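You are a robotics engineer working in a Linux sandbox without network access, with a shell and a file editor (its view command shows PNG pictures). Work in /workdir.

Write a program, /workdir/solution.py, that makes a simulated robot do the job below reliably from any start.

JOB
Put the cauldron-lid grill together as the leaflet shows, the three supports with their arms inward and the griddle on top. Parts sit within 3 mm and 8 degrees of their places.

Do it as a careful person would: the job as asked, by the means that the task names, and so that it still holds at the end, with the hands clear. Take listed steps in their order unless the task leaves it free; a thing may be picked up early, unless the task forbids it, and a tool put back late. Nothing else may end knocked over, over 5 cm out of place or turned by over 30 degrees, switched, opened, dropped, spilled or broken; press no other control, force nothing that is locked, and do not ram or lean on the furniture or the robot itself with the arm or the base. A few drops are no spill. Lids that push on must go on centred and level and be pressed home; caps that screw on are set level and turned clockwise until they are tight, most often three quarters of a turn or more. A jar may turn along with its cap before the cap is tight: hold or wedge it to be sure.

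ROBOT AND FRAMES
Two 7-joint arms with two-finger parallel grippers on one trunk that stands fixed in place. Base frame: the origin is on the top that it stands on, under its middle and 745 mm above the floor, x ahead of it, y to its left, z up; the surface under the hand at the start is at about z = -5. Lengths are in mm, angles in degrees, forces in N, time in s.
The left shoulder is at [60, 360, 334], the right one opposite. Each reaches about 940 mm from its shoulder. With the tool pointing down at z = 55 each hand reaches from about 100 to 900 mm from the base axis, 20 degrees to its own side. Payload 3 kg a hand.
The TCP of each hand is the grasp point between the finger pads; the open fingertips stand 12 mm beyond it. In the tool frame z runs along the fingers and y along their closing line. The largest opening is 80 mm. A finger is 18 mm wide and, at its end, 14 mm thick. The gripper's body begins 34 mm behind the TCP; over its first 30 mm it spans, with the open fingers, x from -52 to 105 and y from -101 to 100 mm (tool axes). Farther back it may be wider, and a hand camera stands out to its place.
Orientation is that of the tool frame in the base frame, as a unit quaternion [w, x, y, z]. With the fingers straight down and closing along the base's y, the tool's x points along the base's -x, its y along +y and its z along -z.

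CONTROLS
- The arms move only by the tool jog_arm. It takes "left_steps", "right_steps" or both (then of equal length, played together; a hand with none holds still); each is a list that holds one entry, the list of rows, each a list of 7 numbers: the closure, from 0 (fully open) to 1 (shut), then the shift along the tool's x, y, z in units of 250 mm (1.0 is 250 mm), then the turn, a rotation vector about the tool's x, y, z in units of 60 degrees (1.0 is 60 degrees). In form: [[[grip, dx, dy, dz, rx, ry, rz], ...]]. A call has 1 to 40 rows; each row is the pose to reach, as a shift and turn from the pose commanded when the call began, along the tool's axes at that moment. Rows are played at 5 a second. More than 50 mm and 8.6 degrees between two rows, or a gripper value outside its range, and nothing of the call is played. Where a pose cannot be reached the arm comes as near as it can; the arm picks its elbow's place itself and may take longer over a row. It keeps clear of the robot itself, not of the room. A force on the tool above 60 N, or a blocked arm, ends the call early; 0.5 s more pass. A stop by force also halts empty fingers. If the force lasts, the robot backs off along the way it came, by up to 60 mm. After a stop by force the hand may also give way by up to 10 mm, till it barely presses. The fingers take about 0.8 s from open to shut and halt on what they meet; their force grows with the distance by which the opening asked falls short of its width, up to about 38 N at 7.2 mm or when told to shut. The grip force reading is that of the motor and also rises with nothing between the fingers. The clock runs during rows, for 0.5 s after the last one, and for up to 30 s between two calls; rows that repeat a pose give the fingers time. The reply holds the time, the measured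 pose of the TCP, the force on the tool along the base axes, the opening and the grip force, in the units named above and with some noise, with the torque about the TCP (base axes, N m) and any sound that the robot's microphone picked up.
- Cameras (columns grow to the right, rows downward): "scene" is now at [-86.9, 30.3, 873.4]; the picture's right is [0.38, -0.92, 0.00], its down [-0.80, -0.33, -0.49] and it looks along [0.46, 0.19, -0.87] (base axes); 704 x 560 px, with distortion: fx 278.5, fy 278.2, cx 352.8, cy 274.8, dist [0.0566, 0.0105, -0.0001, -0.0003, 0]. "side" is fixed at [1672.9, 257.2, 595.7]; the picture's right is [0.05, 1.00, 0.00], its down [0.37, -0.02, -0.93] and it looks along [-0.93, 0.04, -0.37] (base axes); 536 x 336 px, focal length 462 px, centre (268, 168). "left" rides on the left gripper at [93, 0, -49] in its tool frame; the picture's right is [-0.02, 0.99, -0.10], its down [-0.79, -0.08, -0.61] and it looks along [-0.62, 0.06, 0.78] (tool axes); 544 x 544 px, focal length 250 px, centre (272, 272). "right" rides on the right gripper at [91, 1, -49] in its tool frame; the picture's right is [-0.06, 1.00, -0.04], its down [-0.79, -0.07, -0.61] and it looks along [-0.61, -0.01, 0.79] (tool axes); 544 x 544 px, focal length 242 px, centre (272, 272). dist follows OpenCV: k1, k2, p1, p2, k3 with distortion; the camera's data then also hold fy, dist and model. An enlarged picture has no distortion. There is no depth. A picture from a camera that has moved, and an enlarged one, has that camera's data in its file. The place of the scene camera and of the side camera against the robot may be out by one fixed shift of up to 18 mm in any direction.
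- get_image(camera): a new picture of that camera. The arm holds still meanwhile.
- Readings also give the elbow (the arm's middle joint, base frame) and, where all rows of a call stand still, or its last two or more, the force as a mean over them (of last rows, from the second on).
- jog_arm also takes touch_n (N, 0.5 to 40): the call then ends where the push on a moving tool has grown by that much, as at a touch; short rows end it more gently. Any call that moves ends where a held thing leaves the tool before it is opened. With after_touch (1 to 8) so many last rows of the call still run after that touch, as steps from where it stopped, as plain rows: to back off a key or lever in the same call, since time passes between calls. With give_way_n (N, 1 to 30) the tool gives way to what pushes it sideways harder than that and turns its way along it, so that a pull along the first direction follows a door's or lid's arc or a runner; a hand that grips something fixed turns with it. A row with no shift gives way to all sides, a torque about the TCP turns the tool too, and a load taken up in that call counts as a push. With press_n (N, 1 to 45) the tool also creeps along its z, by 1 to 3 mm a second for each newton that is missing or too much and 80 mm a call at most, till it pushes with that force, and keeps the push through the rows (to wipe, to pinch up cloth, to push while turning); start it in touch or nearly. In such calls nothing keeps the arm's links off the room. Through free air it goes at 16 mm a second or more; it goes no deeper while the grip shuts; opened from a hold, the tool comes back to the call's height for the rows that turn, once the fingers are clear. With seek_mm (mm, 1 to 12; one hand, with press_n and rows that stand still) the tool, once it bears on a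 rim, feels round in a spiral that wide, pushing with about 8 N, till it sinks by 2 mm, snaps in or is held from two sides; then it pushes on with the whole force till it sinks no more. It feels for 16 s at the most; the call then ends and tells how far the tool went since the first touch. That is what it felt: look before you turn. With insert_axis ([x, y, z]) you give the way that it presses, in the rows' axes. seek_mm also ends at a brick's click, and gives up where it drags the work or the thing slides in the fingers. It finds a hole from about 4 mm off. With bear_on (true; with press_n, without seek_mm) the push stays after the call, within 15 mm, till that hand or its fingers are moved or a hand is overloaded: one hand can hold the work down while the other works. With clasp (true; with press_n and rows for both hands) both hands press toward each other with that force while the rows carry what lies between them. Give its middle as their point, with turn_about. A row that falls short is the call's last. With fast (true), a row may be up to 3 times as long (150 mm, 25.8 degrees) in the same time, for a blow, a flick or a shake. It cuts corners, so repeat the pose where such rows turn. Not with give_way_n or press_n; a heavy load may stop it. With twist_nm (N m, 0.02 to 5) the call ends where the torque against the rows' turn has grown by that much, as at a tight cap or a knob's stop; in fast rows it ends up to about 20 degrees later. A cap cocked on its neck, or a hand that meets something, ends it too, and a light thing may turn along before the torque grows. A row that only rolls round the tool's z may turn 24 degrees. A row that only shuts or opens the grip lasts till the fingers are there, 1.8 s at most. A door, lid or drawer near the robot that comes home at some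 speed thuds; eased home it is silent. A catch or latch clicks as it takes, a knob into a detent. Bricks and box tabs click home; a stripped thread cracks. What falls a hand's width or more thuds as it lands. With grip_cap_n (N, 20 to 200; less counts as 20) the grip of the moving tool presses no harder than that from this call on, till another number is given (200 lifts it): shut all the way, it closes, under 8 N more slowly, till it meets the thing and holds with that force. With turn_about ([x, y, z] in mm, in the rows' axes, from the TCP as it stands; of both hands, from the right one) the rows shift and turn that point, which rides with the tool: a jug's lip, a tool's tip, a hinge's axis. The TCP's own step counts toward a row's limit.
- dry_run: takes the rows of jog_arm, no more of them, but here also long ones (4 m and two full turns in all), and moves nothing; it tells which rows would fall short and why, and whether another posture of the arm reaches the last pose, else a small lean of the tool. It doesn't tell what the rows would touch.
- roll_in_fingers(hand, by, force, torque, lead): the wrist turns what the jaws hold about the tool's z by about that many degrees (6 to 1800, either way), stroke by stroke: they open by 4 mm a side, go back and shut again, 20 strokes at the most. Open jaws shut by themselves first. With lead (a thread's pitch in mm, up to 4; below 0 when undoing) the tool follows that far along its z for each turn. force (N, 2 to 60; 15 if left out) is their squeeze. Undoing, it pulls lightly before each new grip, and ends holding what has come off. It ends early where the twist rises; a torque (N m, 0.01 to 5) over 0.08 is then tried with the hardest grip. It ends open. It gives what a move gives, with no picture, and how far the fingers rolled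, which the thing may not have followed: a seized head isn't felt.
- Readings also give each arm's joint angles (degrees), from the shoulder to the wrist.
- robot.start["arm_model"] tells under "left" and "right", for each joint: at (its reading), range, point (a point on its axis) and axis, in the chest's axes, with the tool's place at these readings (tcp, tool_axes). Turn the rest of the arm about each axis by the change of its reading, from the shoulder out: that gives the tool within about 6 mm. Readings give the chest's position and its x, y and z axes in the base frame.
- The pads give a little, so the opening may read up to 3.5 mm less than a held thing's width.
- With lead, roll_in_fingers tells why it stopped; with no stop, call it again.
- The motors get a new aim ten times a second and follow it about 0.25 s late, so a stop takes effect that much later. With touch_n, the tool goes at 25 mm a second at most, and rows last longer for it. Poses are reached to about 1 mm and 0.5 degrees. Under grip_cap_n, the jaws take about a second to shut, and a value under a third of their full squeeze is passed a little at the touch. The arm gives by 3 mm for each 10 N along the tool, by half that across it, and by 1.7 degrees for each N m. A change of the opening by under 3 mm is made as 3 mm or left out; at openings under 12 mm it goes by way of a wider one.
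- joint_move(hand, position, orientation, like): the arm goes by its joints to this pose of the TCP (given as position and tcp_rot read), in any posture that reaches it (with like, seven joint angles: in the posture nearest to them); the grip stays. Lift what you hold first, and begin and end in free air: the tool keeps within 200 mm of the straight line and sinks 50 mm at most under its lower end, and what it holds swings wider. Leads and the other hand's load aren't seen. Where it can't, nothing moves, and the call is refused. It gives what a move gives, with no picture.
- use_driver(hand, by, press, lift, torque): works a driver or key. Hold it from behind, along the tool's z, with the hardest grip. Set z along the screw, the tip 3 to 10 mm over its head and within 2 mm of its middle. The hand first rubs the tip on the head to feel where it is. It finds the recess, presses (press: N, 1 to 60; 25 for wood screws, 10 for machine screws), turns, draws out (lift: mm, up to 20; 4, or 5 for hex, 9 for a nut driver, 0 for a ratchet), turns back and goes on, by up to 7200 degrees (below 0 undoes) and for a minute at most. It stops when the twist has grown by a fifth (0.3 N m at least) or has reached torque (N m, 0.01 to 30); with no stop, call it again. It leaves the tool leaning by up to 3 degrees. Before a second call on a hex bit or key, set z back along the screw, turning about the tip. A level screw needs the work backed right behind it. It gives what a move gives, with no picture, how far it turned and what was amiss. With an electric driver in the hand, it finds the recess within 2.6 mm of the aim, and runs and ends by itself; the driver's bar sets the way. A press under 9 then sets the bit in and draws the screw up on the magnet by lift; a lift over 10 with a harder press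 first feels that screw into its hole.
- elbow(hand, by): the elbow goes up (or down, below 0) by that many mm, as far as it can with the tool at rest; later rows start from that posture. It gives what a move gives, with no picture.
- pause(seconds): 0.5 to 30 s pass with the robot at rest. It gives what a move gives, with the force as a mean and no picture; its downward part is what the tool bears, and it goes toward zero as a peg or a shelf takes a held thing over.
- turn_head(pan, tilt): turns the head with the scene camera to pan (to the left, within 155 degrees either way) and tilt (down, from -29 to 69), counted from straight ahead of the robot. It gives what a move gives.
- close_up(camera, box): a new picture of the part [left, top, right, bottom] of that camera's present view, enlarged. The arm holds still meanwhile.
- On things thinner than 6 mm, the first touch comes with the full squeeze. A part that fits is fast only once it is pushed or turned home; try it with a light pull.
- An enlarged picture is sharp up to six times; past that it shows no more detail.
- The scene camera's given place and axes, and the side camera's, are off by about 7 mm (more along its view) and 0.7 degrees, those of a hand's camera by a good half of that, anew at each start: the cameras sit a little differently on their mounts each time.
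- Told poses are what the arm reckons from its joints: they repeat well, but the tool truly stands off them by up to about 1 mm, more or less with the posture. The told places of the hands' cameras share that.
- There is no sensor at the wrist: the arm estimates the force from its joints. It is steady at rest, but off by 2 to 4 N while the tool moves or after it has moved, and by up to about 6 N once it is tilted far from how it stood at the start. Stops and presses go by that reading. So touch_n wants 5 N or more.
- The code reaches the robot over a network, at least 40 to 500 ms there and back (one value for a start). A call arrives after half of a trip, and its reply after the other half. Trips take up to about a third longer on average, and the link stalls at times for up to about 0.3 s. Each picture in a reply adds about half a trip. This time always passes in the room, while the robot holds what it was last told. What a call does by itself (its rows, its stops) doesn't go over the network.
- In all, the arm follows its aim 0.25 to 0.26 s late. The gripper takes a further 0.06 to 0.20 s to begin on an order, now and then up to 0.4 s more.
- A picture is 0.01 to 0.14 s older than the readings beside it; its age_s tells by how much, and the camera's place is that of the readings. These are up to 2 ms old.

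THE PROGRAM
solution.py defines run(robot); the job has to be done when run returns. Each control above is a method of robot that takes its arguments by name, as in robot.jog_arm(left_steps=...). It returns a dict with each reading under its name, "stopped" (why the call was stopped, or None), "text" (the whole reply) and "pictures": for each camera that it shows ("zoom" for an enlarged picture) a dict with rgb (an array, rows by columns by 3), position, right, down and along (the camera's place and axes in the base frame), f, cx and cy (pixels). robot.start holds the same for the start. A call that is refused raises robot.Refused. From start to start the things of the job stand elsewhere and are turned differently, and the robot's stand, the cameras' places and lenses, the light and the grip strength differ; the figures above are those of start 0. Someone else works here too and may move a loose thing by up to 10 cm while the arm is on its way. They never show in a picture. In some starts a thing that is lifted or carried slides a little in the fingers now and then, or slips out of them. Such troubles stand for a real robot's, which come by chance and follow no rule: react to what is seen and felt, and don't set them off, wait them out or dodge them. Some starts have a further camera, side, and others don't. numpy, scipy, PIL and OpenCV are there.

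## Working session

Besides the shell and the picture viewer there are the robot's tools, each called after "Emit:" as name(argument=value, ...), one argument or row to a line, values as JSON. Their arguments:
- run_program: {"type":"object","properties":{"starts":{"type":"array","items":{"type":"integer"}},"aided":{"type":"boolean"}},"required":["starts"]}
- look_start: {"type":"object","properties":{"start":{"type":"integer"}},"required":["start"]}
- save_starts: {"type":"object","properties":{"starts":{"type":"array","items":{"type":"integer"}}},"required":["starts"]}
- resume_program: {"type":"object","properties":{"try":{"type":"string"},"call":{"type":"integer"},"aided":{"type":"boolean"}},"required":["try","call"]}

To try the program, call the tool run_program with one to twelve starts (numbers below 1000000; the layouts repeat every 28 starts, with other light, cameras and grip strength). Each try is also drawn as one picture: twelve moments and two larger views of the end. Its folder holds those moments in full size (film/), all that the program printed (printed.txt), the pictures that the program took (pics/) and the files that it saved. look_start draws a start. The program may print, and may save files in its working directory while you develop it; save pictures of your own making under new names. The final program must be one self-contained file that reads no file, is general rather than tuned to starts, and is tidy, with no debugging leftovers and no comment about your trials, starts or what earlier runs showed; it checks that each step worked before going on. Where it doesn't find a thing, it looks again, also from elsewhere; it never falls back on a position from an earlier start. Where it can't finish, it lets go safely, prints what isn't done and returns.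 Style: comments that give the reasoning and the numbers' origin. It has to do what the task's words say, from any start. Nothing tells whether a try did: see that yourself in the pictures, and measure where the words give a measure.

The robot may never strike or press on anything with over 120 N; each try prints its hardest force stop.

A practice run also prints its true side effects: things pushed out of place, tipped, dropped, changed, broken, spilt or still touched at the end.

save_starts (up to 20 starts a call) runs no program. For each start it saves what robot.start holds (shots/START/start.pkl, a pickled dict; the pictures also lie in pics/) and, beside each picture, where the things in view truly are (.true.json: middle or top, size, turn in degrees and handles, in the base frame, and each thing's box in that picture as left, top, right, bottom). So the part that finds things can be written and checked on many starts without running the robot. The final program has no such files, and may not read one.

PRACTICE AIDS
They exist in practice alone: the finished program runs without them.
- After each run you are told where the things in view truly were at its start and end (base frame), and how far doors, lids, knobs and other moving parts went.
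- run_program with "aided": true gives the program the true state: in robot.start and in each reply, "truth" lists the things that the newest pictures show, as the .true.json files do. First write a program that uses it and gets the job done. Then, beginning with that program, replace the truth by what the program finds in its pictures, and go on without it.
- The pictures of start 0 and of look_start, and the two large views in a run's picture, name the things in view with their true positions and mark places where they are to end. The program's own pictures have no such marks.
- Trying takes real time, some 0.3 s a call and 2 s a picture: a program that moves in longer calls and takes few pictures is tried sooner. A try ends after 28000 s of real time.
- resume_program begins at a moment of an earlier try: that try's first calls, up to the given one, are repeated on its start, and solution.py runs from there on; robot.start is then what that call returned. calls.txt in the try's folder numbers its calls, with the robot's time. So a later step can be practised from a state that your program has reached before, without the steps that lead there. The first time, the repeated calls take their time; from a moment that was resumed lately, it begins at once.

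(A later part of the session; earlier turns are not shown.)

```bash
cd /workdir && cat src/40_vision.py src/45_find.py
```

```text
# ------------------------------------------------------------------ fitting shapes to pictures

def log_colour(rgb):
    """Logarithms make contrast count alike in bright and dim light; 20 keeps black's grain down."""
    return np.log(rgb + 20)


def sample(image, pixels):
    return cv2.remap(image, pixels.astype(np.float32), None, cv2.INTER_LINEAR,
                     borderMode=cv2.BORDER_REPLICATE)


def balanced(directions, count):
    """Indices that pick all directions about equally often, so that a shape's short
    sides count as much as its long ones and a mere long line is not taken for it."""
    skip = len(directions) // 60 + 1
    alike = np.maximum(directions @ directions[::skip].T, 0) ** 2
    weight = np.cumsum(1 / (2 + skip * (alike * alike).sum(1)))
    return np.searchsorted(weight, weight[-1] * (np.arange(count) + 0.5) / count)


class View:
    """A picture with its pinhole camera."""

    def __init__(self, rgb, camera, f, centre):
        self.rgb, self.camera, self.f, self.centre = rgb, camera, f, np.asarray(centre, float)
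        self.size = np.array(rgb.shape[1::-1])
        self.image = cv2.GaussianBlur(rgb.astype(np.float32), (0, 0), 1.0)
        self.screens, self.fields = [], {}

    @classmethod
    def of(cls, picture):
        axes = np.array([picture["right"], picture["down"], picture["along"]]).T
        camera = pose(picture["position"], Rotation.from_matrix(axes).as_matrix())
        # The told centre counts from the picture's corner, arrays from a pixel's middle.
        return cls(picture["rgb"], camera, picture["f"], [picture["cx"] - 0.5, picture["cy"] - 0.5])

    def pixels(self, seen):
        return seen[..., :2] / np.maximum(seen[..., 2:], 1.0) * self.f + self.centre

    def project(self, points):
        return self.pixels(apply(inv(self.camera), points))

    def per_mm(self, points):
        return self.f / max(np.median(apply(inv(self.camera), points)[..., 2]), 50)

    def contains(self, pixels):
        return ((pixels > 3) & (pixels < self.size - 4)).all(-1)

    def screen(self, obstacles):
        """Notes what may stand in the way, each (shape, pose), and the box of pixels that it fills."""
        for shape, at in obstacles:
            pixels = self.project(apply(at, shape.points))
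            self.screens.append((Cover(shape, at), pixels.min(0) - 20, pixels.max(0) + 20))
        return self

    def shows(self, points):
        """Which points of the base frame lie in the picture with no screen before them."""
        pixels = self.project(points)
        free = self.contains(pixels)
        for cover, low, high in self.screens:
            behind = free & ((pixels > low) & (pixels < high)).all(1)
            if behind.any():
                free[behind] = ~cover.hides(self.camera[:3, 3], points[behind])
        return free

    def edges(self, shape, at, step, whole=False):
        """The shape's visible edge points, their pixels, and the edges' normals there."""
        seen = inv(self.camera) @ at
        eye = inv(seen)[:3, 3]
        edges = shape.edges(eye, step)
        edges = edges[~shape.hides(eye, edges[:, :3])]
        edges = edges if whole else edges[self.shows(apply(at, edges[:, :3]))]
        pixels = self.pixels(apply(seen, edges[:, :3]))
        along = unit(self.pixels(apply(seen, edges[:, :3] + 0.1 * edges[:, 3:])) - pixels)
        return edges[:, :3], pixels, along[:, ::-1] * [1, -1]

    def outline(self, shape, at, width):
        """Pairs of points, that far (mm) inside and outside the shape's silhouette."""
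        eye = apply(inv(at), self.camera[:3, 3])
        edges = shape.edges(eye, 4.0)
        rays = unit(edges[:, :3] - eye)
        pairs = edges[:, None, :3] + unit(np.cross(edges[:, 3:], rays))[:, None] * [[width], [-width]]
        inside = shape.hides(eye, (eye + 3 * (pairs - eye)).reshape(-1, 3)).reshape(-1, 2)
        pairs[inside[:, 1]] = pairs[inside[:, 1], ::-1]
        return pairs[inside.sum(1) == 1]

    def standout(self, inner, outer):
        """Near 1 where the inner pixels share a colour that the outer ones lack, else near 0."""
        inner, outer = (log_colour(sample(self.image, pixels)) for pixels in (inner, outer))
        own = np.median(inner, 1, keepdims=True)
        return np.tanh((norm(outer - own, axis=2) - norm(inner - own, axis=2)) / 0.3).mean(1)

    def match(self, pixels, normals, band):
        """How far along its normal each point's edge lies, and how sure that is (0 to 1).

        Every step of colour within the band (px) votes, by its contrast and its nearness."""
        stride = max(1.0, band / 8)
        reach = np.ceil(2.5 * band / stride) + 6
        s = np.arange(-reach, reach + 1) * stride
        line = pixels[:, None] + s[:, None] * normals[:, None]
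        along = (normals[:, ::-1] * [1, -1])[:, None]
        strips = [sample(self.image, line + d * along) for d in (-6, -4, -2, 0, 2, 4, 6)]
        colour = np.mean(strips, 0)
        slope = norm(colour[:, 3:-1] - colour[:, 1:-3], axis=2)
        before, peak, after = slope[:, :-2], slope[:, 1:-1], slope[:, 2:]
        top = (peak > before) & (peak >= after)
        at = s[3:-3] + stride * top * (after - before) / np.maximum(2 * (2 * peak - before - after), 1e-6)
        across = norm(log_colour(colour[:, 5:-1]) - log_colour(colour[:, 1:-5]), axis=2)
        oblique = norm(log_colour(strips[-1]) - log_colour(strips[0]), axis=2)[:, 3:-3]
        grain = min(np.quantile(across, 0.2), 0.03)
        contrast = top * np.maximum(across - 0.4 * np.maximum(oblique - 3 * grain, 0) - grain, 0)
        vote = contrast ** 2 / (contrast ** 2 + (0.04 + 2 * grain) ** 2) * np.exp(-0.5 * (at / band) ** 2)
        share = (vote * contrast ** 0.25) ** 3 + 1e-12
        return (share * at).sum(1) / share.sum(1), vote.max(1)

    def field(self, blur):
        """Each pixel's edge direction as a doubled angle, of length near 1 on a clear edge."""
        blur = round(max(blur, 1.0) * 2) / 2
        if blur not in self.fields:
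            field = np.zeros((*self.rgb.shape[:2], 3), np.float32)
            for channel in cv2.split(self.image):
                # A blurred step's slope, times 2.5 blurs, is the step's height.
                gy, gx = np.gradient(log_colour(cv2.GaussianBlur(channel, (0, 0), blur)) * 2.5 * math.hypot(blur, 1.5))
                field += np.dstack([gx * gx - gy * gy, 2 * gx * gy, gx * gx + gy * gy])
            field[[0, -1]] = field[:, [0, -1]] = 0
            self.fields[blur] = field[..., :2] / (field[..., 2:] + 0.1 ** 2)
        return self.fields[blur]


def search(view, shape, probes, tint, poses, reach, step):
    """Slides each pose over the table, up to reach either way, till the shape's edges lie
    on edges of the picture. Returns (score, pose) of the best places, the best first."""
    ticks = np.arange(-round(reach / step), round(reach / step) + 1) * step
    grid = np.stack(np.meshgrid(ticks, ticks, 0.0), -1).reshape(-1, 3)
    shifts = (grid @ view.camera[:3, :3])[:, None]
    back, hits = inv(view.camera), []
    for at in poses:
        pixels = view.pixels(apply(back @ at, probes) + shifts)
        alive = np.arange(len(grid))
        if tint:
            alive = alive[(tint(log_colour(sample(view.image, pixels))) & view.contains(pixels)).mean(1) > 0.7]
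        if not len(alive):
            continue
        typical = moved(at, grid[alive].mean(0))
        points, _, normals = view.edges(shape, typical, 4.0, whole=True)
        pairs = apply(back @ at, view.outline(shape, typical, step))
        if len(points) < 20 or len(pairs) < 8:
            continue
        seen = apply(back @ at, points)
        field = view.field(0.5 * step * view.per_mm(apply(at, points)))
        doubled = np.c_[normals[:, 0] ** 2 - normals[:, 1] ** 2, 2 * normals.prod(1)]
        outward = unit(pairs[:, 1] - pairs[:, 0])
        for count in (16, 50, 200):  # a few points weed most places out
            some, ends = balanced(doubled, count), balanced(outward, count)
            score = (sample(field, view.pixels(seen[some] + shifts[alive])) * doubled[some]).sum(2).mean(1)
            score += 0.5 * view.standout(*(view.pixels(pairs[ends, i] + shifts[alive]) for i in (0, 1)))
            best = np.argsort(-score)[:max(len(alive) // 8, 30)]
            alive, score = alive[best], score[best]
        for _ in range(3):
            if len(alive):
                hits.append((float(score[0]), moved(at, grid[alive[0]])))
                apart = norm(grid[alive] - grid[alive[0]], axis=1) > 20
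                alive, score = alive[apart], score[apart]
    return sorted(hits, key=lambda hit: -hit[0])


def fit(views, shape, place, doubt, widths):
    """Least-squares fit of a shape's edges to pictures.

    place(x) gives the shape's pose for the unknowns x, and doubt is how far each of them
    may be from zero. The band in which edges are sought narrows through widths (mm).
    Returns the share of edges found, and the pose."""
    doubt = np.asarray(doubt, float)
    x, found = np.zeros(len(doubt)), []
    for width in widths:
        lhs, rhs, found = np.diag(doubt ** -2.0), -x / doubt ** 2, []
        at, nudged = place(x), [place(x + d) for d in np.diag(doubt * 1e-3)]
        for view in views:
            points, pixels, normals = view.edges(shape, at, 2.0)
            if len(points) < 8:
                continue
            band = max(width * view.per_mm(apply(at, points)), 1.0)
            offset, sure = view.match(pixels, normals, band)
            rates = np.array([((view.project(apply(m, points)) - pixels) * normals).sum(1)
                              for m in nudged]).T / (doubt * 1e-3)
            # Neighbouring points err together, so each counts for less than its band says.
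            weight = sure / (2 * band) ** 2
            lhs += rates.T @ (rates * weight[:, None])
            rhs += rates.T @ (weight * offset)
            found.append(sure)
        x = x + np.linalg.solve(lhs, rhs)
    return float(np.concatenate(found).mean()) if found else 0.0, place(x)


# ------------------------------------------------------------------ finding things

NARROWING = (2.5, 2, 1.5, 1, 0.7, 0.5, 0.35)  # mm; from a search's step to the models' accuracy


@dataclass(eq=False)
class Thing:
    kind: Kind
    at: np.ndarray
    scale: float
    found: float = 0  # how well the pictures bore it out
    tries: int = 0

    @property
    def shape(self):
        return self.kind.shape.scaled(self.scale)

    @property
    def upright(self):
        return angle_between(self.at[:3, 2], UP) < 18

    @property
    def shown(self):
        return PEGLESS.scaled(self.scale) if self.kind is SUPPORT and self.upright else self.shape

    @property
    def points(self):
        return apply(self.at, self.shape.points)

    @property
    def place(self):
        return self.at[:3, 3]

    @property
    def middle(self):
        return self.points.mean(0)


def sized(at, scale):
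    return at @ np.diag([scale, scale, scale, 1.0])


def refine(views, shape, at, doubt, widths=NARROWING):
    """A fit of the pose's shift and turn along the base's axes."""
    return fit(views, shape, lambda x: moved(at, x[:3], x[3:]), doubt, widths)


def fit_held(view, shape, tool, held):
    """A fit of a held part. The pads fix it across them; along them it may slide and pivot."""
    return fit([view], shape, lambda x: tool @ pose(x[:3], x[3:]) @ held,
               [3, 0.5, 3, 0.5, 5, 0.5], (3, *NARROWING, 0.25))


def best_of(fits):
    return max(fits, key=lambda f: f[0], default=(0.0, None))


def varied(hits, each, total):
    """The best poses of a search, with only so many of them at any one spot."""
    taken = []
    for _, at in hits:
        if sum(norm((at - other)[:3, 3]) < 20 for other in taken) < each:
            taken.append(at)
        if len(taken) == total:
            break
    return taken


def find_body(view):
    """The body in an overview: first its square deck, then which way round its sockets stand."""
    def standing(x, y, yaw, scale):
        return sized(pose([x, y, TABLE_GUESS + DECK_HEIGHT * scale], [0, 0, yaw]), scale)

    scales, fits = np.arange(0.88, 1.15, 0.06), []
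    decks = search(view, DECK, GRILL.probes, red,
                   [standing(450, 0, yaw, scale) for scale in scales for yaw in range(0, 90, 5)], 450, 6)
    for _, deck in decks[:3]:
        poses = [standing(*deck[:2, 3], heading(deck[:, 0]) + quarter + turn, scale)
                 for scale in np.r_[scales, scales + 0.03] for quarter in (0, 90, 180, 270) for turn in (-2, 0, 2)]
        for _, at in search(view, BODY, GRILL.probes, red, poses, 24, 3)[:2]:
            first = np.r_[at[:2, 3], heading(at[:, 0]), norm(at[:, 0])]
            fits.append(fit([view], BODY, lambda x: standing(*first + x), [8, 8, 4, 0.05], (3, 2, 1.5, 1, 0.7)))
    found, at = best_of(fits)
    if found < 0.5:  # the right way round gives about 0.7, a wrong one 0.4
        return None
    scale = norm(at[:, 0])
    return Thing(GRILL, sized(at, 1 / scale), scale, found)


def find_again(view, body, shape, reach):
    """(share of edges found, pose) of the body, sought near where it was."""
    poses = [moved(body.at, UP * rise, UP * turn) for rise in (-24, -12, 0, 12, 24) for turn in range(-30, 31, 3)]
    hits = search(view, shape, body.scale * np.array(GRILL.probes), None, poses, reach, 4)
    return best_of(refine([view], shape, at, [5, 5, 10, 0.5, 0.5, 3], (4, 3, 2, 1.5, 1, 0.7, 0.5))
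                   for at in varied(hits, 3, 6))


def find_leaflet(view, middle, table):
    """The leaflet's stand, as an obstacle. It has a size of its own."""
    poses = [sized(pose([*middle[:2], table], [0, 0, yaw]) @ pose([300, 0, 0]), scale)
             for yaw in range(0, 360, 3) for scale in (0.96, 1.0, 1.04)]  # it faces the work
    found, at = best_of(
        fit([view], LEAFLET.shape, lambda x: sized(moved(at, [x[0], x[1], 0], UP * x[2]), 1 + x[3]),
            [10, 10, 3, 0.04], (6, 5, 4, 3, 2.5))
        for at in varied(search(view, LEAFLET_FOOT, LEAFLET.probes, pale, poses, 420, 10), 2, 16))
    if found < 0.58:  # other straight edges in the room give less
        return None
    scale = norm(at[:, 0])
    return Thing(LEAFLET, sized(at, 1 / scale), scale, found)


def laid_out(part):
    """The poses, over the table, in which someone would lay such a part out."""
    if part.kind is SUPPORT:  # it stands loosely in a holder, and its arm tips it by about 3 degrees
        return [pose(UP * BOARD_HEIGHT, UP * yaw) @ pose(turn=[0, -3, 0]) for yaw in range(0, 360, 12)]
    return [pose(UP * BOARD_HEIGHT)]


def askew(part):
    """The other poses that it comes to rest in, also with one side on something."""
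    if part.kind is SUPPORT:  # on either cheek, on its back, or on its peg and its arm's tip
        turns = [spin(yaw) @ pose(turn=[0, tilt + slope, 0]) @ spin(side) for yaw in range(0, 360, 10)
                 for side, tilt in ((90, 90), (270, 90), (0, 90), (180, 69)) for slope in (-14, 0, 14)]
    else:
        turns = [spin(yaw) @ pose(turn=[tilt, 0, 0])
                 for tilt, step in ((0, 360), (10, 60), (19, 30), (28, 24)) for yaw in range(0, 360, step)]
    clouds = [apply(turn, part.shape.points) for turn in turns]
    return [moved(turn, [*-cloud[:, :2].mean(0), BOARD_HEIGHT / 3 - cloud[:, 2].min()])
            for turn, cloud in zip(turns, clouds)]


def sought(view, part, poses, reach):
    """The hits of a search for the part, but for those that lie behind something."""
    probes, shape = part.scale * np.array(part.kind.probes), replace(part, at=poses[0]).shown
    hits = search(view, shape, probes, part.kind.tint, poses, reach, 5 if part.kind in WIDE else 3)
    return (hit for hit in hits if view.shows(apply(hit[1], probes)).any())


def guesses(view, part, resting, spots, reach, count):
    """Where, near the spots, the picture may show the part in one of its resting poses."""
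    poses = [moved(at, spot) for at in resting(part) for spot in spots]
    return varied(sought(view, part, poses, reach), 2, count * (2 if part.kind is SUPPORT else 1))


def ranged(view, other, part, at):
    """Slides a guess along the line of sight to where the other picture bears it out."""
    ray = unit(replace(part, at=at).middle - view.camera[:3, 3])
    return next(sought(other, part, [moved(at, ray * d) for d in range(-48, 17, 4)], 3), (0, at))[1]


def likeness(view, shape, at):
    """How well the picture bears the shape out: 1 or more for a part in plain sight."""
    points, pixels, normals = view.edges(shape, at, 2.0)
    pairs = apply(at, view.outline(shape, at, 1.5))
    pairs = view.project(pairs[view.shows(pairs.mean(1))])
    if len(points) < 20 or len(pairs) < 8:
        return 0.0
    sure = view.match(pixels, normals, max(0.4 * view.per_mm(apply(at, points)), 1.0))[1]
    some = balanced(np.c_[normals[:, 0] ** 2 - normals[:, 1] ** 2, 2 * normals.prod(1)], 400)
    pairs = pairs[balanced(unit(pairs[:, 1] - pairs[:, 0]), 200)]
    in_sight = view.shows(apply(at, shape.points)).mean()
    score = sure[some].mean() + 0.5 * view.standout(pairs[None, :, 0], pairs[None, :, 1])[0]
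    return score * min(in_sight ** 0.25, 2 * in_sight)  # a sliver of it proves little


def judge(views, part, poses):
    """Fits each pose to all the pictures; returns a thing for each spot, the likeliest first."""
    things = []
    for at in poses:
        shape = replace(part, at=at).shown
        at = refine(views, shape, at, [5, 5, 3, 4, 4, 8])[1]
        things.append(replace(part, at=at, found=np.mean([likeness(view, shape, at) for view in views])))
    things.sort(key=lambda thing: -thing.found)
    return [thing for i, thing in enumerate(things)
            if all(norm(thing.middle - other.middle) > 20 for other in things[:i])]


def polish(views, thing):
    """Shakes a fit out of a near miss, in which some of its edges lie on their neighbours."""
    for _ in range(4):
        jolts = [pose(thing.middle + x[:3], x[3:]) @ pose(-thing.middle) for x in 4 * np.r_[np.eye(6), -np.eye(6)]]
        best = judge(views, thing, [jolt @ thing.at for jolt in jolts])[0]
        if best.found < thing.found + 0.02:
            break
        thing = best
    return thing


def same_spot(views, thing, other):
    """Whether two sightings are of one and the same thing in the pictures."""
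    middles = np.array([thing.middle, other.middle])
    return all(norm(np.subtract(*view.project(middles))) < 22 * view.per_mm(middles) for view in views)


def pinpoint(views, thing, seats, levels, reach, twins):
    """The likeliest sighting of the part in two pictures: as it is thought to be, in a seat,
    or lying within reach of that on one of the levels. Its known twins don't count."""
    def likeliest(poses):
        seen = [one for one in judge(views, thing, poses)
                if one.found > 0.3 and not any(same_spot(views, one, twin) for twin in twins)]
        return [polish(views, one) for one in seen[:2] if one.found > 0.7 * seen[0].found]

    spots = [[*(thing.place if thing.upright else thing.middle)[:2], level] for level in levels]
    seen = likeliest([thing.at, *seats,
                      *(at for view in views for at in guesses(view, thing, laid_out, spots[:1], reach, 3))])
    if not any(one.found > 0.8 for one in seen):
        seen += likeliest(ranged(view, other, thing, at) for view, other in itertools.permutations(views)
                          for at in guesses(view, thing, askew, spots, reach, 4))
    return max(seen, key=lambda one: one.found, default=replace(thing, found=0))
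```

```bash
cd /workdir && cat src/50_arm.py src/55_calib.py src/60_plan.py src/65_load.py
```

```text
# ------------------------------------------------------------------ the arms

class Setback(Exception):
    """A step did not work out; the job looks again and tries anew."""


FINGERS_DOWN = pose(turn=[0, 180, 0])  # the hand's camera is then on the side of -x
ROW_TIME = 0.2
TOUCH = 7  # N; the force reading is off by up to 4 N in motion
HIGH = 350  # a TCP this high clears the leaflet (270 mm) even where a joint move sags by 50


def downward(yaw, pitch=0, at=(0, 0, 0)):
    """A tool pose with the fingers down; pitch leans it so that its camera's side rises."""
    return pose(at) @ spin(yaw) @ FINGERS_DOWN @ pose(turn=[0, pitch, 0])


class Arm:
    def __init__(self, robot, side):
        self.robot, self.side = robot, side
        start, model = robot.start, robot.start["arm_model"][side]
        chest = pose(start["chest position"], np.transpose(start["chest axes"]))
        self.zero, self.limits = np.array(model["at"]), np.array(model["range"], float)
        self.pivots = apply(chest, model["point"])
        self.axes = unit(model["axis"]) @ chest[:3, :3].T
        self.zero_tool = chest @ pose(model["tcp"], turn_vector(np.transpose(model["tool_axes"])))
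        self.shoulder = self.pivots[0]
        self.outward = np.sign(self.shoulder[1])
        self.read(start)
        self.opening = float(np.clip(self.gap, 0, 80))
        self.wide = View.of(start["pictures"][side])
        self.mount = inv(self.tool) @ self.wide.camera  # as told
        self.mount_error = np.eye(4)  # as found by calibration
        self.parked = False

    def read(self, reply):
        w, x, y, z = reply[f"{self.side}_tcp_rot"]
        self.tool = pose(reply[f"{self.side}_position"], Rotation.from_quat([x, y, z, w]).as_matrix())
        self.joints = np.array(reply[f"{self.side}_joint angles"], float)
        self.gap = reply[f"{self.side}_finger_gap"]
        self.force = np.array(reply[f"{self.side}_ft_force"], float)
        self.stopped = reply["stopped"]

    # Kinematics, for many poses at once.

    def forward(self, joints):
        """The tool's poses, and the joints' places and axes."""
        m = np.tile(np.eye(4), (len(joints), 1, 1))
        pivots, axes = [], []
        for pivot, axis, angle in zip(self.pivots, self.axes, (joints - self.zero).T):
            pivots.append(m[:, :3, :3] @ pivot + m[:, :3, 3])
            axes.append(m[:, :3, :3] @ axis)
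            m[:, :3, :3] = m[:, :3, :3] @ turn_matrix(np.outer(angle, axis))
            m[:, :3, 3] = pivots[-1] - m[:, :3, :3] @ pivot
        return m @ self.zero_tool, np.stack(pivots, 1), np.stack(axes, 1)

    def forearm(self, joints):
        """Points along the forearm and the wrist, which bulge along the wrist's axis."""
        _, (pivots,), (axes,) = self.forward(joints[None])
        return np.vstack([np.linspace(pivots[3], pivots[4] + side * axes[5], 12) for side in (-55, 0, 55)])

    def solve(self, tools):
        """Joint angles with the elbow up, and how far they are from a limit (below 0: no reach)."""
        tools = np.array(tools)
        low, high = self.limits.T.copy()
        low[3] = 28  # the elbow is straight at 27 degrees
        joints = np.tile([0.0, 10, 0, 120, 0, 50, 0], (len(tools), 1))
        joints[:, 0] = heading((tools[:, :3, 3] - self.shoulder).T) * self.axes[0, 2]
        swivel = 1.3 * np.clip(joints[:, 0] - 60, 0, 35)  # reaching across, the elbow gives way to the mast
        rest = inv(self.forward(joints)[0]) @ tools
        roll = np.arctan2(rest[:, 1, 0] - rest[:, 0, 1], rest[:, 0, 0] + rest[:, 1, 1])
        joints[:, 6] = np.degrees(roll) * (self.axes[6] @ self.zero_tool[:3, 2])
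        for steps_left in range(30, 0, -1):
            now, pivots, axes = self.forward(joints)
            # 300 mm of shift weigh as much as a radian of turn.
            error = np.c_[(tools - now)[:, :3, 3] / 300, np.radians(turn_vector(tools @ inv(now)))]
            rates = np.concatenate([np.cross(axes, now[:, None, :3, 3] - pivots) / 300, axes], 2)
            undo = rates @ inv(rates.transpose(0, 2, 1) @ rates + 1e-3 * np.eye(6))
            wish = np.zeros_like(joints)
            wish[:, 2] = 0.3 * np.radians(swivel - joints[:, 2]) * (steps_left > 5)
            left = error - np.einsum("nj,njk->nk", wish, rates)
            change = np.degrees(wish + np.einsum("njk,nk->nj", undo, left))
            joints += change * np.minimum(1, 25 / (abs(change).max(1, keepdims=True) + 1e-9))
            joints[:, :6] = np.clip(joints[:, :6], low[:6], high[:6])
        middle = self.limits[6].mean()
        joints[:, 6] = (joints[:, 6] - middle + 180) % 360 - 180 + middle
        margin = np.minimum(joints - low, high - joints).min(1)
        return joints, np.where(norm(error, axis=1) * 300 < 0.5, margin, -1)

    # Moves. Rows count from the measured pose, so each move also mends the last one's error.

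    def rows(self, tools):
        rows, last = [], np.zeros(3)
        for tool in tools:
            step = inv(self.tool) @ tool
            turn = turn_vector(step)
            if norm(turn - last) > 180:  # past half a turn the vector flips over
                turn -= 360 * unit(turn)
            rows.append([1 - self.opening / 80, *(step[:3, 3] / 250), *(turn / 60)])
            last = turn
        return {f"{self.side}_steps": [np.array(rows).tolist()]}

    def play(self, tools, **options):
        """Plays tool poses as rows; says whether they ran to their end."""
        for first in range(0, len(tools), 40):
            self.read(self.robot.jog_arm(**self.rows(tools[first:first + 40]), **options))
            if self.stopped:
                return False
        return True

    def line(self, goal, speed, **options):
        """Goes straight toward the goal at an even speed (mm/s); says whether nothing stopped it."""
        shift, turn = goal[:3, 3] - self.tool[:3, 3], turn_vector(goal @ inv(self.tool))
        count = int(max(norm(shift) / (speed * ROW_TIME), norm(turn) / 6)) + 1
        return self.play([moved(self.tool, shift * t, turn * t)
                          for t in np.arange(1, count + 1) / count], **options)

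    def move(self, goal, speed=120, **options):
        """A straight move that has to arrive."""
        # After a push the robot's aim lies beyond the tool, and the next move is out by that much.
        if self.line(goal, speed, **options) and norm((goal - self.tool)[:3, 3]) > 2.5:
            self.line(goal, speed, touch_n=TOUCH)
        self.expect(goal)

    def way_to(self, goal):
        """Poses along a straight line with a soft start and end, on which the wrist turns
        the way round that its limits allow."""
        joints = self.solve([goal])[0][0]
        start, shift = self.tool[:3, 3], goal[:3, 3] - self.tool[:3, 3]
        for count in itertools.count(int(norm(shift) / 28) + 2):
            ease = 0.5 - 0.5 * np.cos(np.linspace(0, np.pi, count + 1))[:, None]
            way = self.forward(self.joints + ease * (joints - self.joints))[0]
            if norm(turn_vector(way[1:] @ inv(way[:-1])), axis=1).max() < 7:
                break
        way[:, :3, 3] = start + ease * shift
        way[-1] = goal
        return way

    def reaches(self, goal, *further):
        """Whether the robot's own check passes the way over the top to the goal, and on to the
        further poses. It alone knows how near the arm may come to the rest of the robot."""
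        way = self.way_to(self.lifted(goal, HIGH))
        rows = self.rows([*way[1:-1:len(way) // 10 + 1], way[-1], goal, *further])
        return "fall short" not in self.robot.dry_run(**rows)["text"]

    def glide(self, goal):
        """A long move that has to arrive."""
        if self.solve([goal])[1][0] < 0:
            raise Setback(f"the {self.side} hand can't reach there")
        way = self.way_to(goal)
        # A call turns less than half a turn, beyond which a rotation vector is ill-behaved.
        turned = np.cumsum(norm(turn_vector(way[1:] @ inv(way[:-1])), axis=1))
        leg = turned // (turned[-1] / (turned[-1] // 150 + 1) + 1e-6)
        for i in np.unique(leg):
            if not self.play(way[1:][leg == i]):
                break
        self.expect(goal, 12)  # the arm is still settling

    def expect(self, goal, within=4):
        miss = inv(goal) @ self.tool
        if self.stopped or norm(miss[:3, 3]) > within or norm(turn_vector(miss)) > 3:
            raise Setback(f"the {self.side} hand did not arrive ({self.stopped or 'it fell short'})")

    def lifted(self, tool, height):
        """The pose raised to the height at least; a stretched arm draws in on the way."""
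        inward = unit((self.shoulder - tool[:3, 3]) * [1, 1, 0])
        goals = [moved(tool, UP * max(height - tool[2, 3], 0) + inward * d) for d in (0, 40, -40, 100, -100)]
        return goals[np.argmax(self.solve(goals)[1] > 3)]

    def rise(self, height=HIGH):
        if self.tool[2, 3] < height - 5:
            self.line(self.lifted(self.tool, height), 200)

    def swing(self, goal):
        """A joint move through free air. It also brings the elbow back up, which drifts during rows."""
        x, y, z, w = Rotation.from_matrix(goal[:3, :3]).as_quat().tolist()
        try:
            self.read(self.robot.joint_move(hand=self.side, position=goal[:3, 3].tolist(),
                                            orientation=[w, x, y, z], like=self.solve([goal])[0][0].tolist()))
        except self.robot.Refused:
            self.glide(goal)

    def travel(self, goal):
        """Takes the empty hand over the top of everything, and as near to the goal as it gets."""
        self.stand_by()
        # Close to the rest of the robot the posture matters, so there it keeps the one that was checked.
        cramped = max(goal[0, 3], self.tool[0, 3]) < 280 and self.reaches(goal)
        (self.glide if cramped else self.swing)(self.lifted(goal, HIGH))
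        if not self.line(goal, 200):
            self.expect(goal)

    def aloft(self, yaw):
        yaw *= self.outward
        return downward(yaw, at=self.shoulder * [1, 1, 0] + apply(spin(yaw), [520, 0, 600]))

    def park(self):
        """High up and then out to its own side, over the booths. There the arm is out of the
        scene camera's view, and its shoulder bulges least toward the other arm."""
        if not self.parked:
            self.rise(450)
            self.swing(self.aloft(0))
            self.swing(self.aloft(95))
            self.parked = True

    def stand_by(self):
        """Brings the empty hand over the top of everything, and opens it."""
        if self.parked:
            self.swing(self.aloft(0))
            self.parked = False
        self.rise()
        if self.opening < 80:
            self.grip(80)

    def grip(self, opening):
        self.opening = float(np.clip(opening, 0, 80))
        self.play([self.tool])

    def settle(self):
        """Gives fingers that have lost their hold the time to shut."""
        self.read(self.robot.pause(seconds=1))

    def eye(self, tool):
        """The camera's pose at a pose of the tool."""
        return tool @ self.mount @ self.mount_error

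    def facing(self, point, yaw, pitch, off, distance):
        """The tool pose that has the point so far from the camera, and so many degrees off
        the fingers' line. The fingers hide what lies more than 50 degrees off."""
        return downward(yaw, pitch, point) @ pose(-self.mount[:3, 3] - turn_matrix([0, -off, 0]) @ UP * distance)

    def would_see(self, tool, points, obstacles):
        """The share of the points that the camera would see from this pose of the tool."""
        self.wide.camera, self.wide.screens = self.eye(tool), []
        return self.wide.screen(obstacles).shows(points).mean()

    def look(self, points, margin):
        """An enlarged picture of the points, with a margin (mm) round them."""
        seen = apply(inv(self.eye(self.tool)), points)
        pixels = self.wide.pixels(seen)
        pad = margin * self.wide.f / np.maximum(seen[:, 2:], 30)
        low = np.clip((pixels - pad).min(0), 0, self.wide.size)
        high = np.clip((pixels + pad).max(0), 0, self.wide.size)
        half = np.clip((high - low).max(), self.wide.size.min() / 6, self.wide.size.min() - 2) / 2
        middle = np.clip((low + high) / 2, half, self.wide.size - half)
        reply = self.robot.close_up(camera=self.side, box=[int(v) for v in (*middle - half, *middle + half)])
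        view = View.of(reply["pictures"]["zoom"])
        # The camera's pose is told with more digits than the tool's.
        self.tool = view.camera @ inv(self.mount)
        view.camera = self.eye(self.tool)
        return view.screen([(PALM, self.tool), (fingers(round(self.gap)), self.tool)])


def overview(robot):
    """One sharp picture of all that the arms can reach, pieced together from six enlargements."""
    robot.turn_head(pan=0, tilt=60)
    wide = View.of(robot.get_image(camera="scene")["pictures"]["scene"])
    f, centre, size = 1200.0, np.array([920.0, 520.0]), (1840, 1080)
    total, weights = np.zeros((size[1], size[0], 3), np.float32), np.full(size[::-1], 1e-6, np.float32)
    for middle in itertools.product((-0.48, 0, 0.48), (-0.2, 0.23)):  # as tangents of the view angle
        corners = np.clip((middle + np.outer([-1, 1], [0.3, 0.24])) * wide.f + wide.centre, 0, wide.size)
        reply = robot.close_up(camera="scene", box=[int(v) for v in corners.ravel()])
        tile = View.of(reply["pictures"]["zoom"])
        warp = np.c_[np.eye(2) * f / tile.f, centre - tile.centre * f / tile.f]
        fade = np.outer(*(np.minimum(np.arange(n), np.arange(n)[::-1]) for n in tile.size[::-1]))
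        weight = cv2.warpAffine(fade.astype(np.float32), warp, size)
        total += cv2.warpAffine(tile.rgb, warp, size) * weight[..., None]
        weights += weight
    return View((total / weights[..., None]).astype(np.uint8), wide.camera, f, centre)


def calibrate(arm, body):
    """Finds how the hand's camera truly sits, and the body's true place and size, from
    pictures of the body at several distances and turns of the wrist. Returns the body."""
    bearing, sightings = heading(body.place - arm.shoulder), []
    for turn, pitch, distance in ((0, 0, 390), (0, 0, 210), (90, 20, 300), (90, 0, 200), (180, 0, 210)):
        # The same look may also be had with the wrist turned otherwise, or with the elbow less bent.
        tools = [pose(body.place, UP * bearing) @ pose(turn=[0, lean, 0])
                 @ arm.facing(np.zeros(3), -arm.outward * turn * share, pitch, 25, distance)
                 for lean in (0, 15, 30) for share in (1, -1, 0.7, -0.7)]
        arm.stand_by()
        tool = next(filter(arm.reaches, itertools.compress(tools, arm.solve(tools)[1] > 8)), None)
        if tool is None:
            continue
        arm.travel(tool)
        view = arm.look(body.points, 40)
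        found, at = find_again(view, body, body.shape, 60)
        if found < 0.45:
            raise Setback(f"the {arm.side} hand's camera doesn't find the grill's body")
        at = refine([view], body.shape, at, [5, 5, 10, 1, 1, 1], (1, 0.7, 0.5, 0.35, 0.35))[1]
        points, pixels, _ = view.edges(body.shape, at, 6.0)
        sightings.append((view, arm.tool @ arm.mount, points, pixels))
        body = Thing(GRILL, pose(at[:3, 3], [0, 0, heading(at[:, 0])]), body.scale)

    def misses(x):
        at, error = sized(moved(body.at, x[:3], x[3:6]), 1 + x[6] / 100), pose(x[7:10], x[10:])
        return np.concatenate([(view.pixels(apply(inv(told @ error) @ at, points)) - pixels).ravel()
                               / view.per_mm(body.place) for view, told, points, pixels in sightings])

    # The weak pull toward zero only matters if some of the poses were out of reach.
    x = least_squares(lambda x: np.r_[misses(x), 0.02 * x[7:]], np.zeros(13)).x
    if len(sightings) < 3 or misses(x).std() > 0.5:  # they agree to 0.1 mm while the body stays put
        raise Setback("the pictures of the grill's body don't agree")
    arm.mount_error = pose(x[7:10], x[10:])
    return Thing(GRILL, moved(body.at, x[:3], x[3:6]), body.scale * (1 + x[6] / 100))


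# ------------------------------------------------------------------ planning grasps and looks

WITHDRAWAL = pose([0, 0, -45])  # takes the open fingers clear of any part


@dataclass
class Plan:
    arm: Arm
    grasp: np.ndarray  # the tool in the part's frame
    width: float
    seat: np.ndarray  # the part's place in the body's frame
    cost: float

    @property
    def opening(self):
        return min(round(self.width) + 18, 80)


def grasps(thing):
    """(hold, tool pose in the part's frame) for all ways to take it."""
    plumb = thing.at[2, :3]
    up = np.sign(plumb) * (abs(plumb) == abs(plumb).max())  # the part's axis that points upward most
    tips = np.array([(x, 0, z) for x, z in FINGERTIP])
    for hold in thing.kind.holds:
        floor = (thing.shape.points @ up).min() + thing.scale * hold.ledge + 1.5
        for turn, pitch in itertools.product(hold.spins, hold.pitches):
            tool = downward(turn, pitch, thing.scale * np.array(hold.point)) @ pose([0, 0, -PAD_MIDDLE])
            if angle_between(-tool[:3, 2], plumb) < 48:
                yield hold, moved(tool, up * max(floor - (apply(tool, tips) @ up).min(), 0))


def strain(margin):
    """The cost of coming this near (degrees) to a joint's limit."""
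    return np.where(margin < 2, np.inf, 0.3 * np.maximum(22 - margin, 0) ** 2)


def room(shape, at, obstacles):
    """The least distance from the shape to any of the obstacles, each (shape, pose); 30 at most."""
    points = apply(at, shape.points)
    low, high, least = points.min(0) - 30, points.max(0) + 30, 30.0
    for other, other_at in obstacles:
        points = apply(other_at, other.points)
        if (points.max(0) > low).all() and (points.min(0) < high).all():
            least = min(least, gap_between(shape, at, other, other_at))
    return least


def crowding(tool, opening, forearm, obstacles, table):
    """The cost of how near the hand comes to other things on its way down to this pose and back."""
    gaps = [shape.distance(apply(inv(at), forearm)) for shape, at in obstacles if shape not in (MAST, ARM_BASE)]
    if np.min([forearm[:, 2] - table - BOARD_HEIGHT, *gaps]) < FOREARM_RADIUS:
        return np.inf
    jaws, way = fingers(opening), [*(moved(tool, UP * rise) for rise in (0, 25, 60)), tool @ WITHDRAWAL]
    least = min(room(shape, at, obstacles) - spare for at in way for shape, spare in ((jaws, 0), (HAND_REST, 3)))
    least = min(least, apply(tool, HAND_REST.points)[:, 2].min() - table - 2 * BOARD_HEIGHT)
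    sunk = max(table - apply(tool, jaws.points)[:, 2].min(), 0)
    return np.inf if least < 1 else 0.6 * max(9 - least, 0) ** 2 + 0.2 * (30 - least) + 10 * sunk


def plans(thing, arm, body, seats, obstacles, table, failures):
    """The grasps with which the hand can both take the part and set it in a seat, the easiest first."""
    ways, queue = list(grasps(thing)), []
    if not ways:
        return
    holds, tools = [hold for hold, _ in ways], np.array([tool for _, tool in ways])
    picks, puts = thing.at @ tools, body.at @ np.array(seats)[:, None] @ tools
    lean = np.degrees(np.arccos(np.clip(-picks[:, 2, 2], -1, 1)) + np.arccos(np.clip(-tools[:, 2, 2], -1, 1))
                      + abs(np.arcsin(picks[:, 2, 1]))) / 2
    costs = lean + [hold.cost for hold in holds]
    for failed in failures:  # another line for the fingers may do better
        near = norm(picks[:, :3, 3] - failed[:3, 3], axis=1) < 20
        costs += 40 * near * (picks[:, :3, 1] @ failed[:3, 1]) ** 4
    joints, margin = arm.solve(picks)
    put_joints, put_margin = arm.solve(puts.reshape(-1, 4, 4))
    for above in (pose(UP * 75), pose(UP * 150)):
        margin = np.minimum(margin, arm.solve(above @ picks)[1])
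        put_margin = np.minimum(put_margin, arm.solve(above @ puts.reshape(-1, 4, 4))[1])
    for i in np.flatnonzero(np.isfinite(strain(margin))):
        # A round part may go in at any turn: that of any grasp with the same lean.
        alike = [i] if thing.kind is SUPPORT else np.flatnonzero(norm(tools[:, 2] - tools[i, 2], axis=1) < 1e-6)
        for s, j in itertools.product(range(len(seats)), alike):
            n = s * len(tools) + j
            roll = abs(put_joints[n, 6] - joints[i, 6]) + abs(joints[i, 6] - arm.joints[6])
            heapq.heappush(queue, (costs[i] + strain(margin[i]) + strain(put_margin[n]) + 0.03 * roll, False, i, s, j))

    @functools.cache
    def crowded(i, s, opening):
        if gap_between(HAND_REST, tools[i], thing.shape, np.eye(4)) < 2:
            return np.inf
        tool, angles = (picks[i], joints[i]) if s is None else (puts[s, i], put_joints[s * len(tools) + i])
        return crowding(tool, opening, arm.forearm(angles), obstacles, table)

    offered = set()
    while queue and np.isfinite(queue[0][0]):  # crowding is slow to tell, so only front runners get it
        cost, whole, i, s, j = heapq.heappop(queue)
        if i in offered:
            continue
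        plan = Plan(arm, tools[i], thing.scale * holds[i].width, seats[s] @ tools[j] @ inv(tools[i]), cost)
        if whole:
            offered.add(i)
            yield plan
        else:
            cost += crowded(i, None, plan.opening) + crowded(j, s, plan.opening)
            heapq.heappush(queue, (cost, True, i, s, j))


def viewpoint(arm, thing, obstacles, earlier):
    """A tool pose from which the camera sees the thing well, and from another side than the earlier views."""
    middle, marks = thing.middle, apply(thing.at, thing.shown.points)
    tools = np.array([arm.facing(middle, yaw, pitch, off, distance) for yaw in range(0, 360, 30)
                      for pitch, off in ((0, 10), (0, 35), (-12, 38)) for distance in (230, 330)])
    rays = arm.eye(tools)[:, :3, 3] - middle
    joints, margin = arm.solve(tools)
    costs = strain(margin) + 0.1 * norm(rays, axis=1) + 0.03 * abs(joints - arm.joints).sum(1)
    # Seen from straight above, or from one side only, a disc's tilt is in doubt.
    costs += np.maximum(35 - angle_between(rays, UP), 0)
    for view in earlier:
        costs += 2 * np.maximum(55 - angle_between(rays, view.camera[:3, 3] - middle), 0)
    queue = sorted((cost, False, i) for i, cost in enumerate(costs) if np.isfinite(cost))
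    while queue:
        cost, whole, i = heapq.heappop(queue)
        if whole and arm.reaches(tools[i]):
            return tools[i]
        if not whole and min(room(shape, tools[i], obstacles) for shape in (HAND_REST, fingers(80))) > 25:
            heapq.heappush(queue, (cost + 150 * (1 - arm.would_see(tools[i], marks, obstacles)), True, i))
    raise Setback(f"the {arm.side} hand can't get a look at the {thing.kind.name}")


# ------------------------------------------------------------------ a part in the hand

def way_out(kind, at):
    """The way that a part leaves its place: a standing support along its peg, all else upward."""
    return at[:3, 2] if kind is SUPPORT and at[2, 2] > 0.95 else UP


class Load:
    def __init__(self, thing, plan):
        self.thing, self.plan, self.arm = thing, plan, plan.arm
        short = (inv(self.arm.tool) @ thing.at @ plan.grasp)[:3, 3]
        self.held = pose(short * [1, 0, 1]) @ inv(plan.grasp)  # in the tool frame; the jaws centre it along y
        self.home = self.arm.tool @ self.held

    @property
    def gripped(self):
        return -6 < self.arm.gap - self.plan.width < 3  # the pads give by up to 3.5 mm

    def check(self):
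        self.thing.at = self.arm.tool @ self.held
        if not self.gripped:
            raise Setback(f"the {self.thing.kind.name} is not in the fingers")

    def bring(self, move, at, *speed, **options):
        """Takes the part to a pose by one of the arm's moves."""
        try:
            return move(at @ inv(self.held), *speed, **options)
        finally:
            self.check()

    def sight(self):
        """Measures how it sits in the fingers: first as it did before, else slid down and pivoted."""
        arm, shape = self.arm, self.thing.shape
        sag = -unit(arm.tool[2, :3] * [1, 0, 1])
        for slides, pivots in (([0], [0]), (range(-4, 29, 4), range(-24, 25, 8))):
            poses = [pose(turn=[0, pivot, 0]) @ pose(sag * slide) @ self.held for slide in slides for pivot in pivots]
            view = arm.look(np.vstack([apply(arm.tool @ held, shape.points) for held in poses]), 6)
            found, at = best_of(fit_held(view, shape, arm.tool, held) for held in poses)
            if found > 0.6:
                break
        if found < 0.35:
            raise Setback(f"the {self.thing.kind.name} doesn't show in the fingers")
        self.held = inv(arm.tool) @ at
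        self.check()

    def lower(self, target):
        """Lowers the part by feel; says whether it went all the way down to the target."""
        lead, way = self.thing.kind.lead * self.thing.scale, way_out(self.thing.kind, target)

        def down_to(height, speed):
            return self.bring(self.arm.line, moved(target, way * height), speed, touch_n=TOUCH)

        def left():
            return (self.thing.at - target)[2, 3]

        # The short steps bring the arm onto its line before the part meets the pin or socket.
        if all(down_to(lead + height, 25) for height in (8, 4, 2)) and down_to(lead - 4, 8):
            for _ in range(2):  # a brush on a chamfer also stops it
                if left() > 1.5:
                    down_to(-0.5, 12)
        return left() < 2.5

    def release(self):
        self.arm.grip(self.plan.opening)
        self.arm.move(self.arm.tool @ WITHDRAWAL, 60)
```

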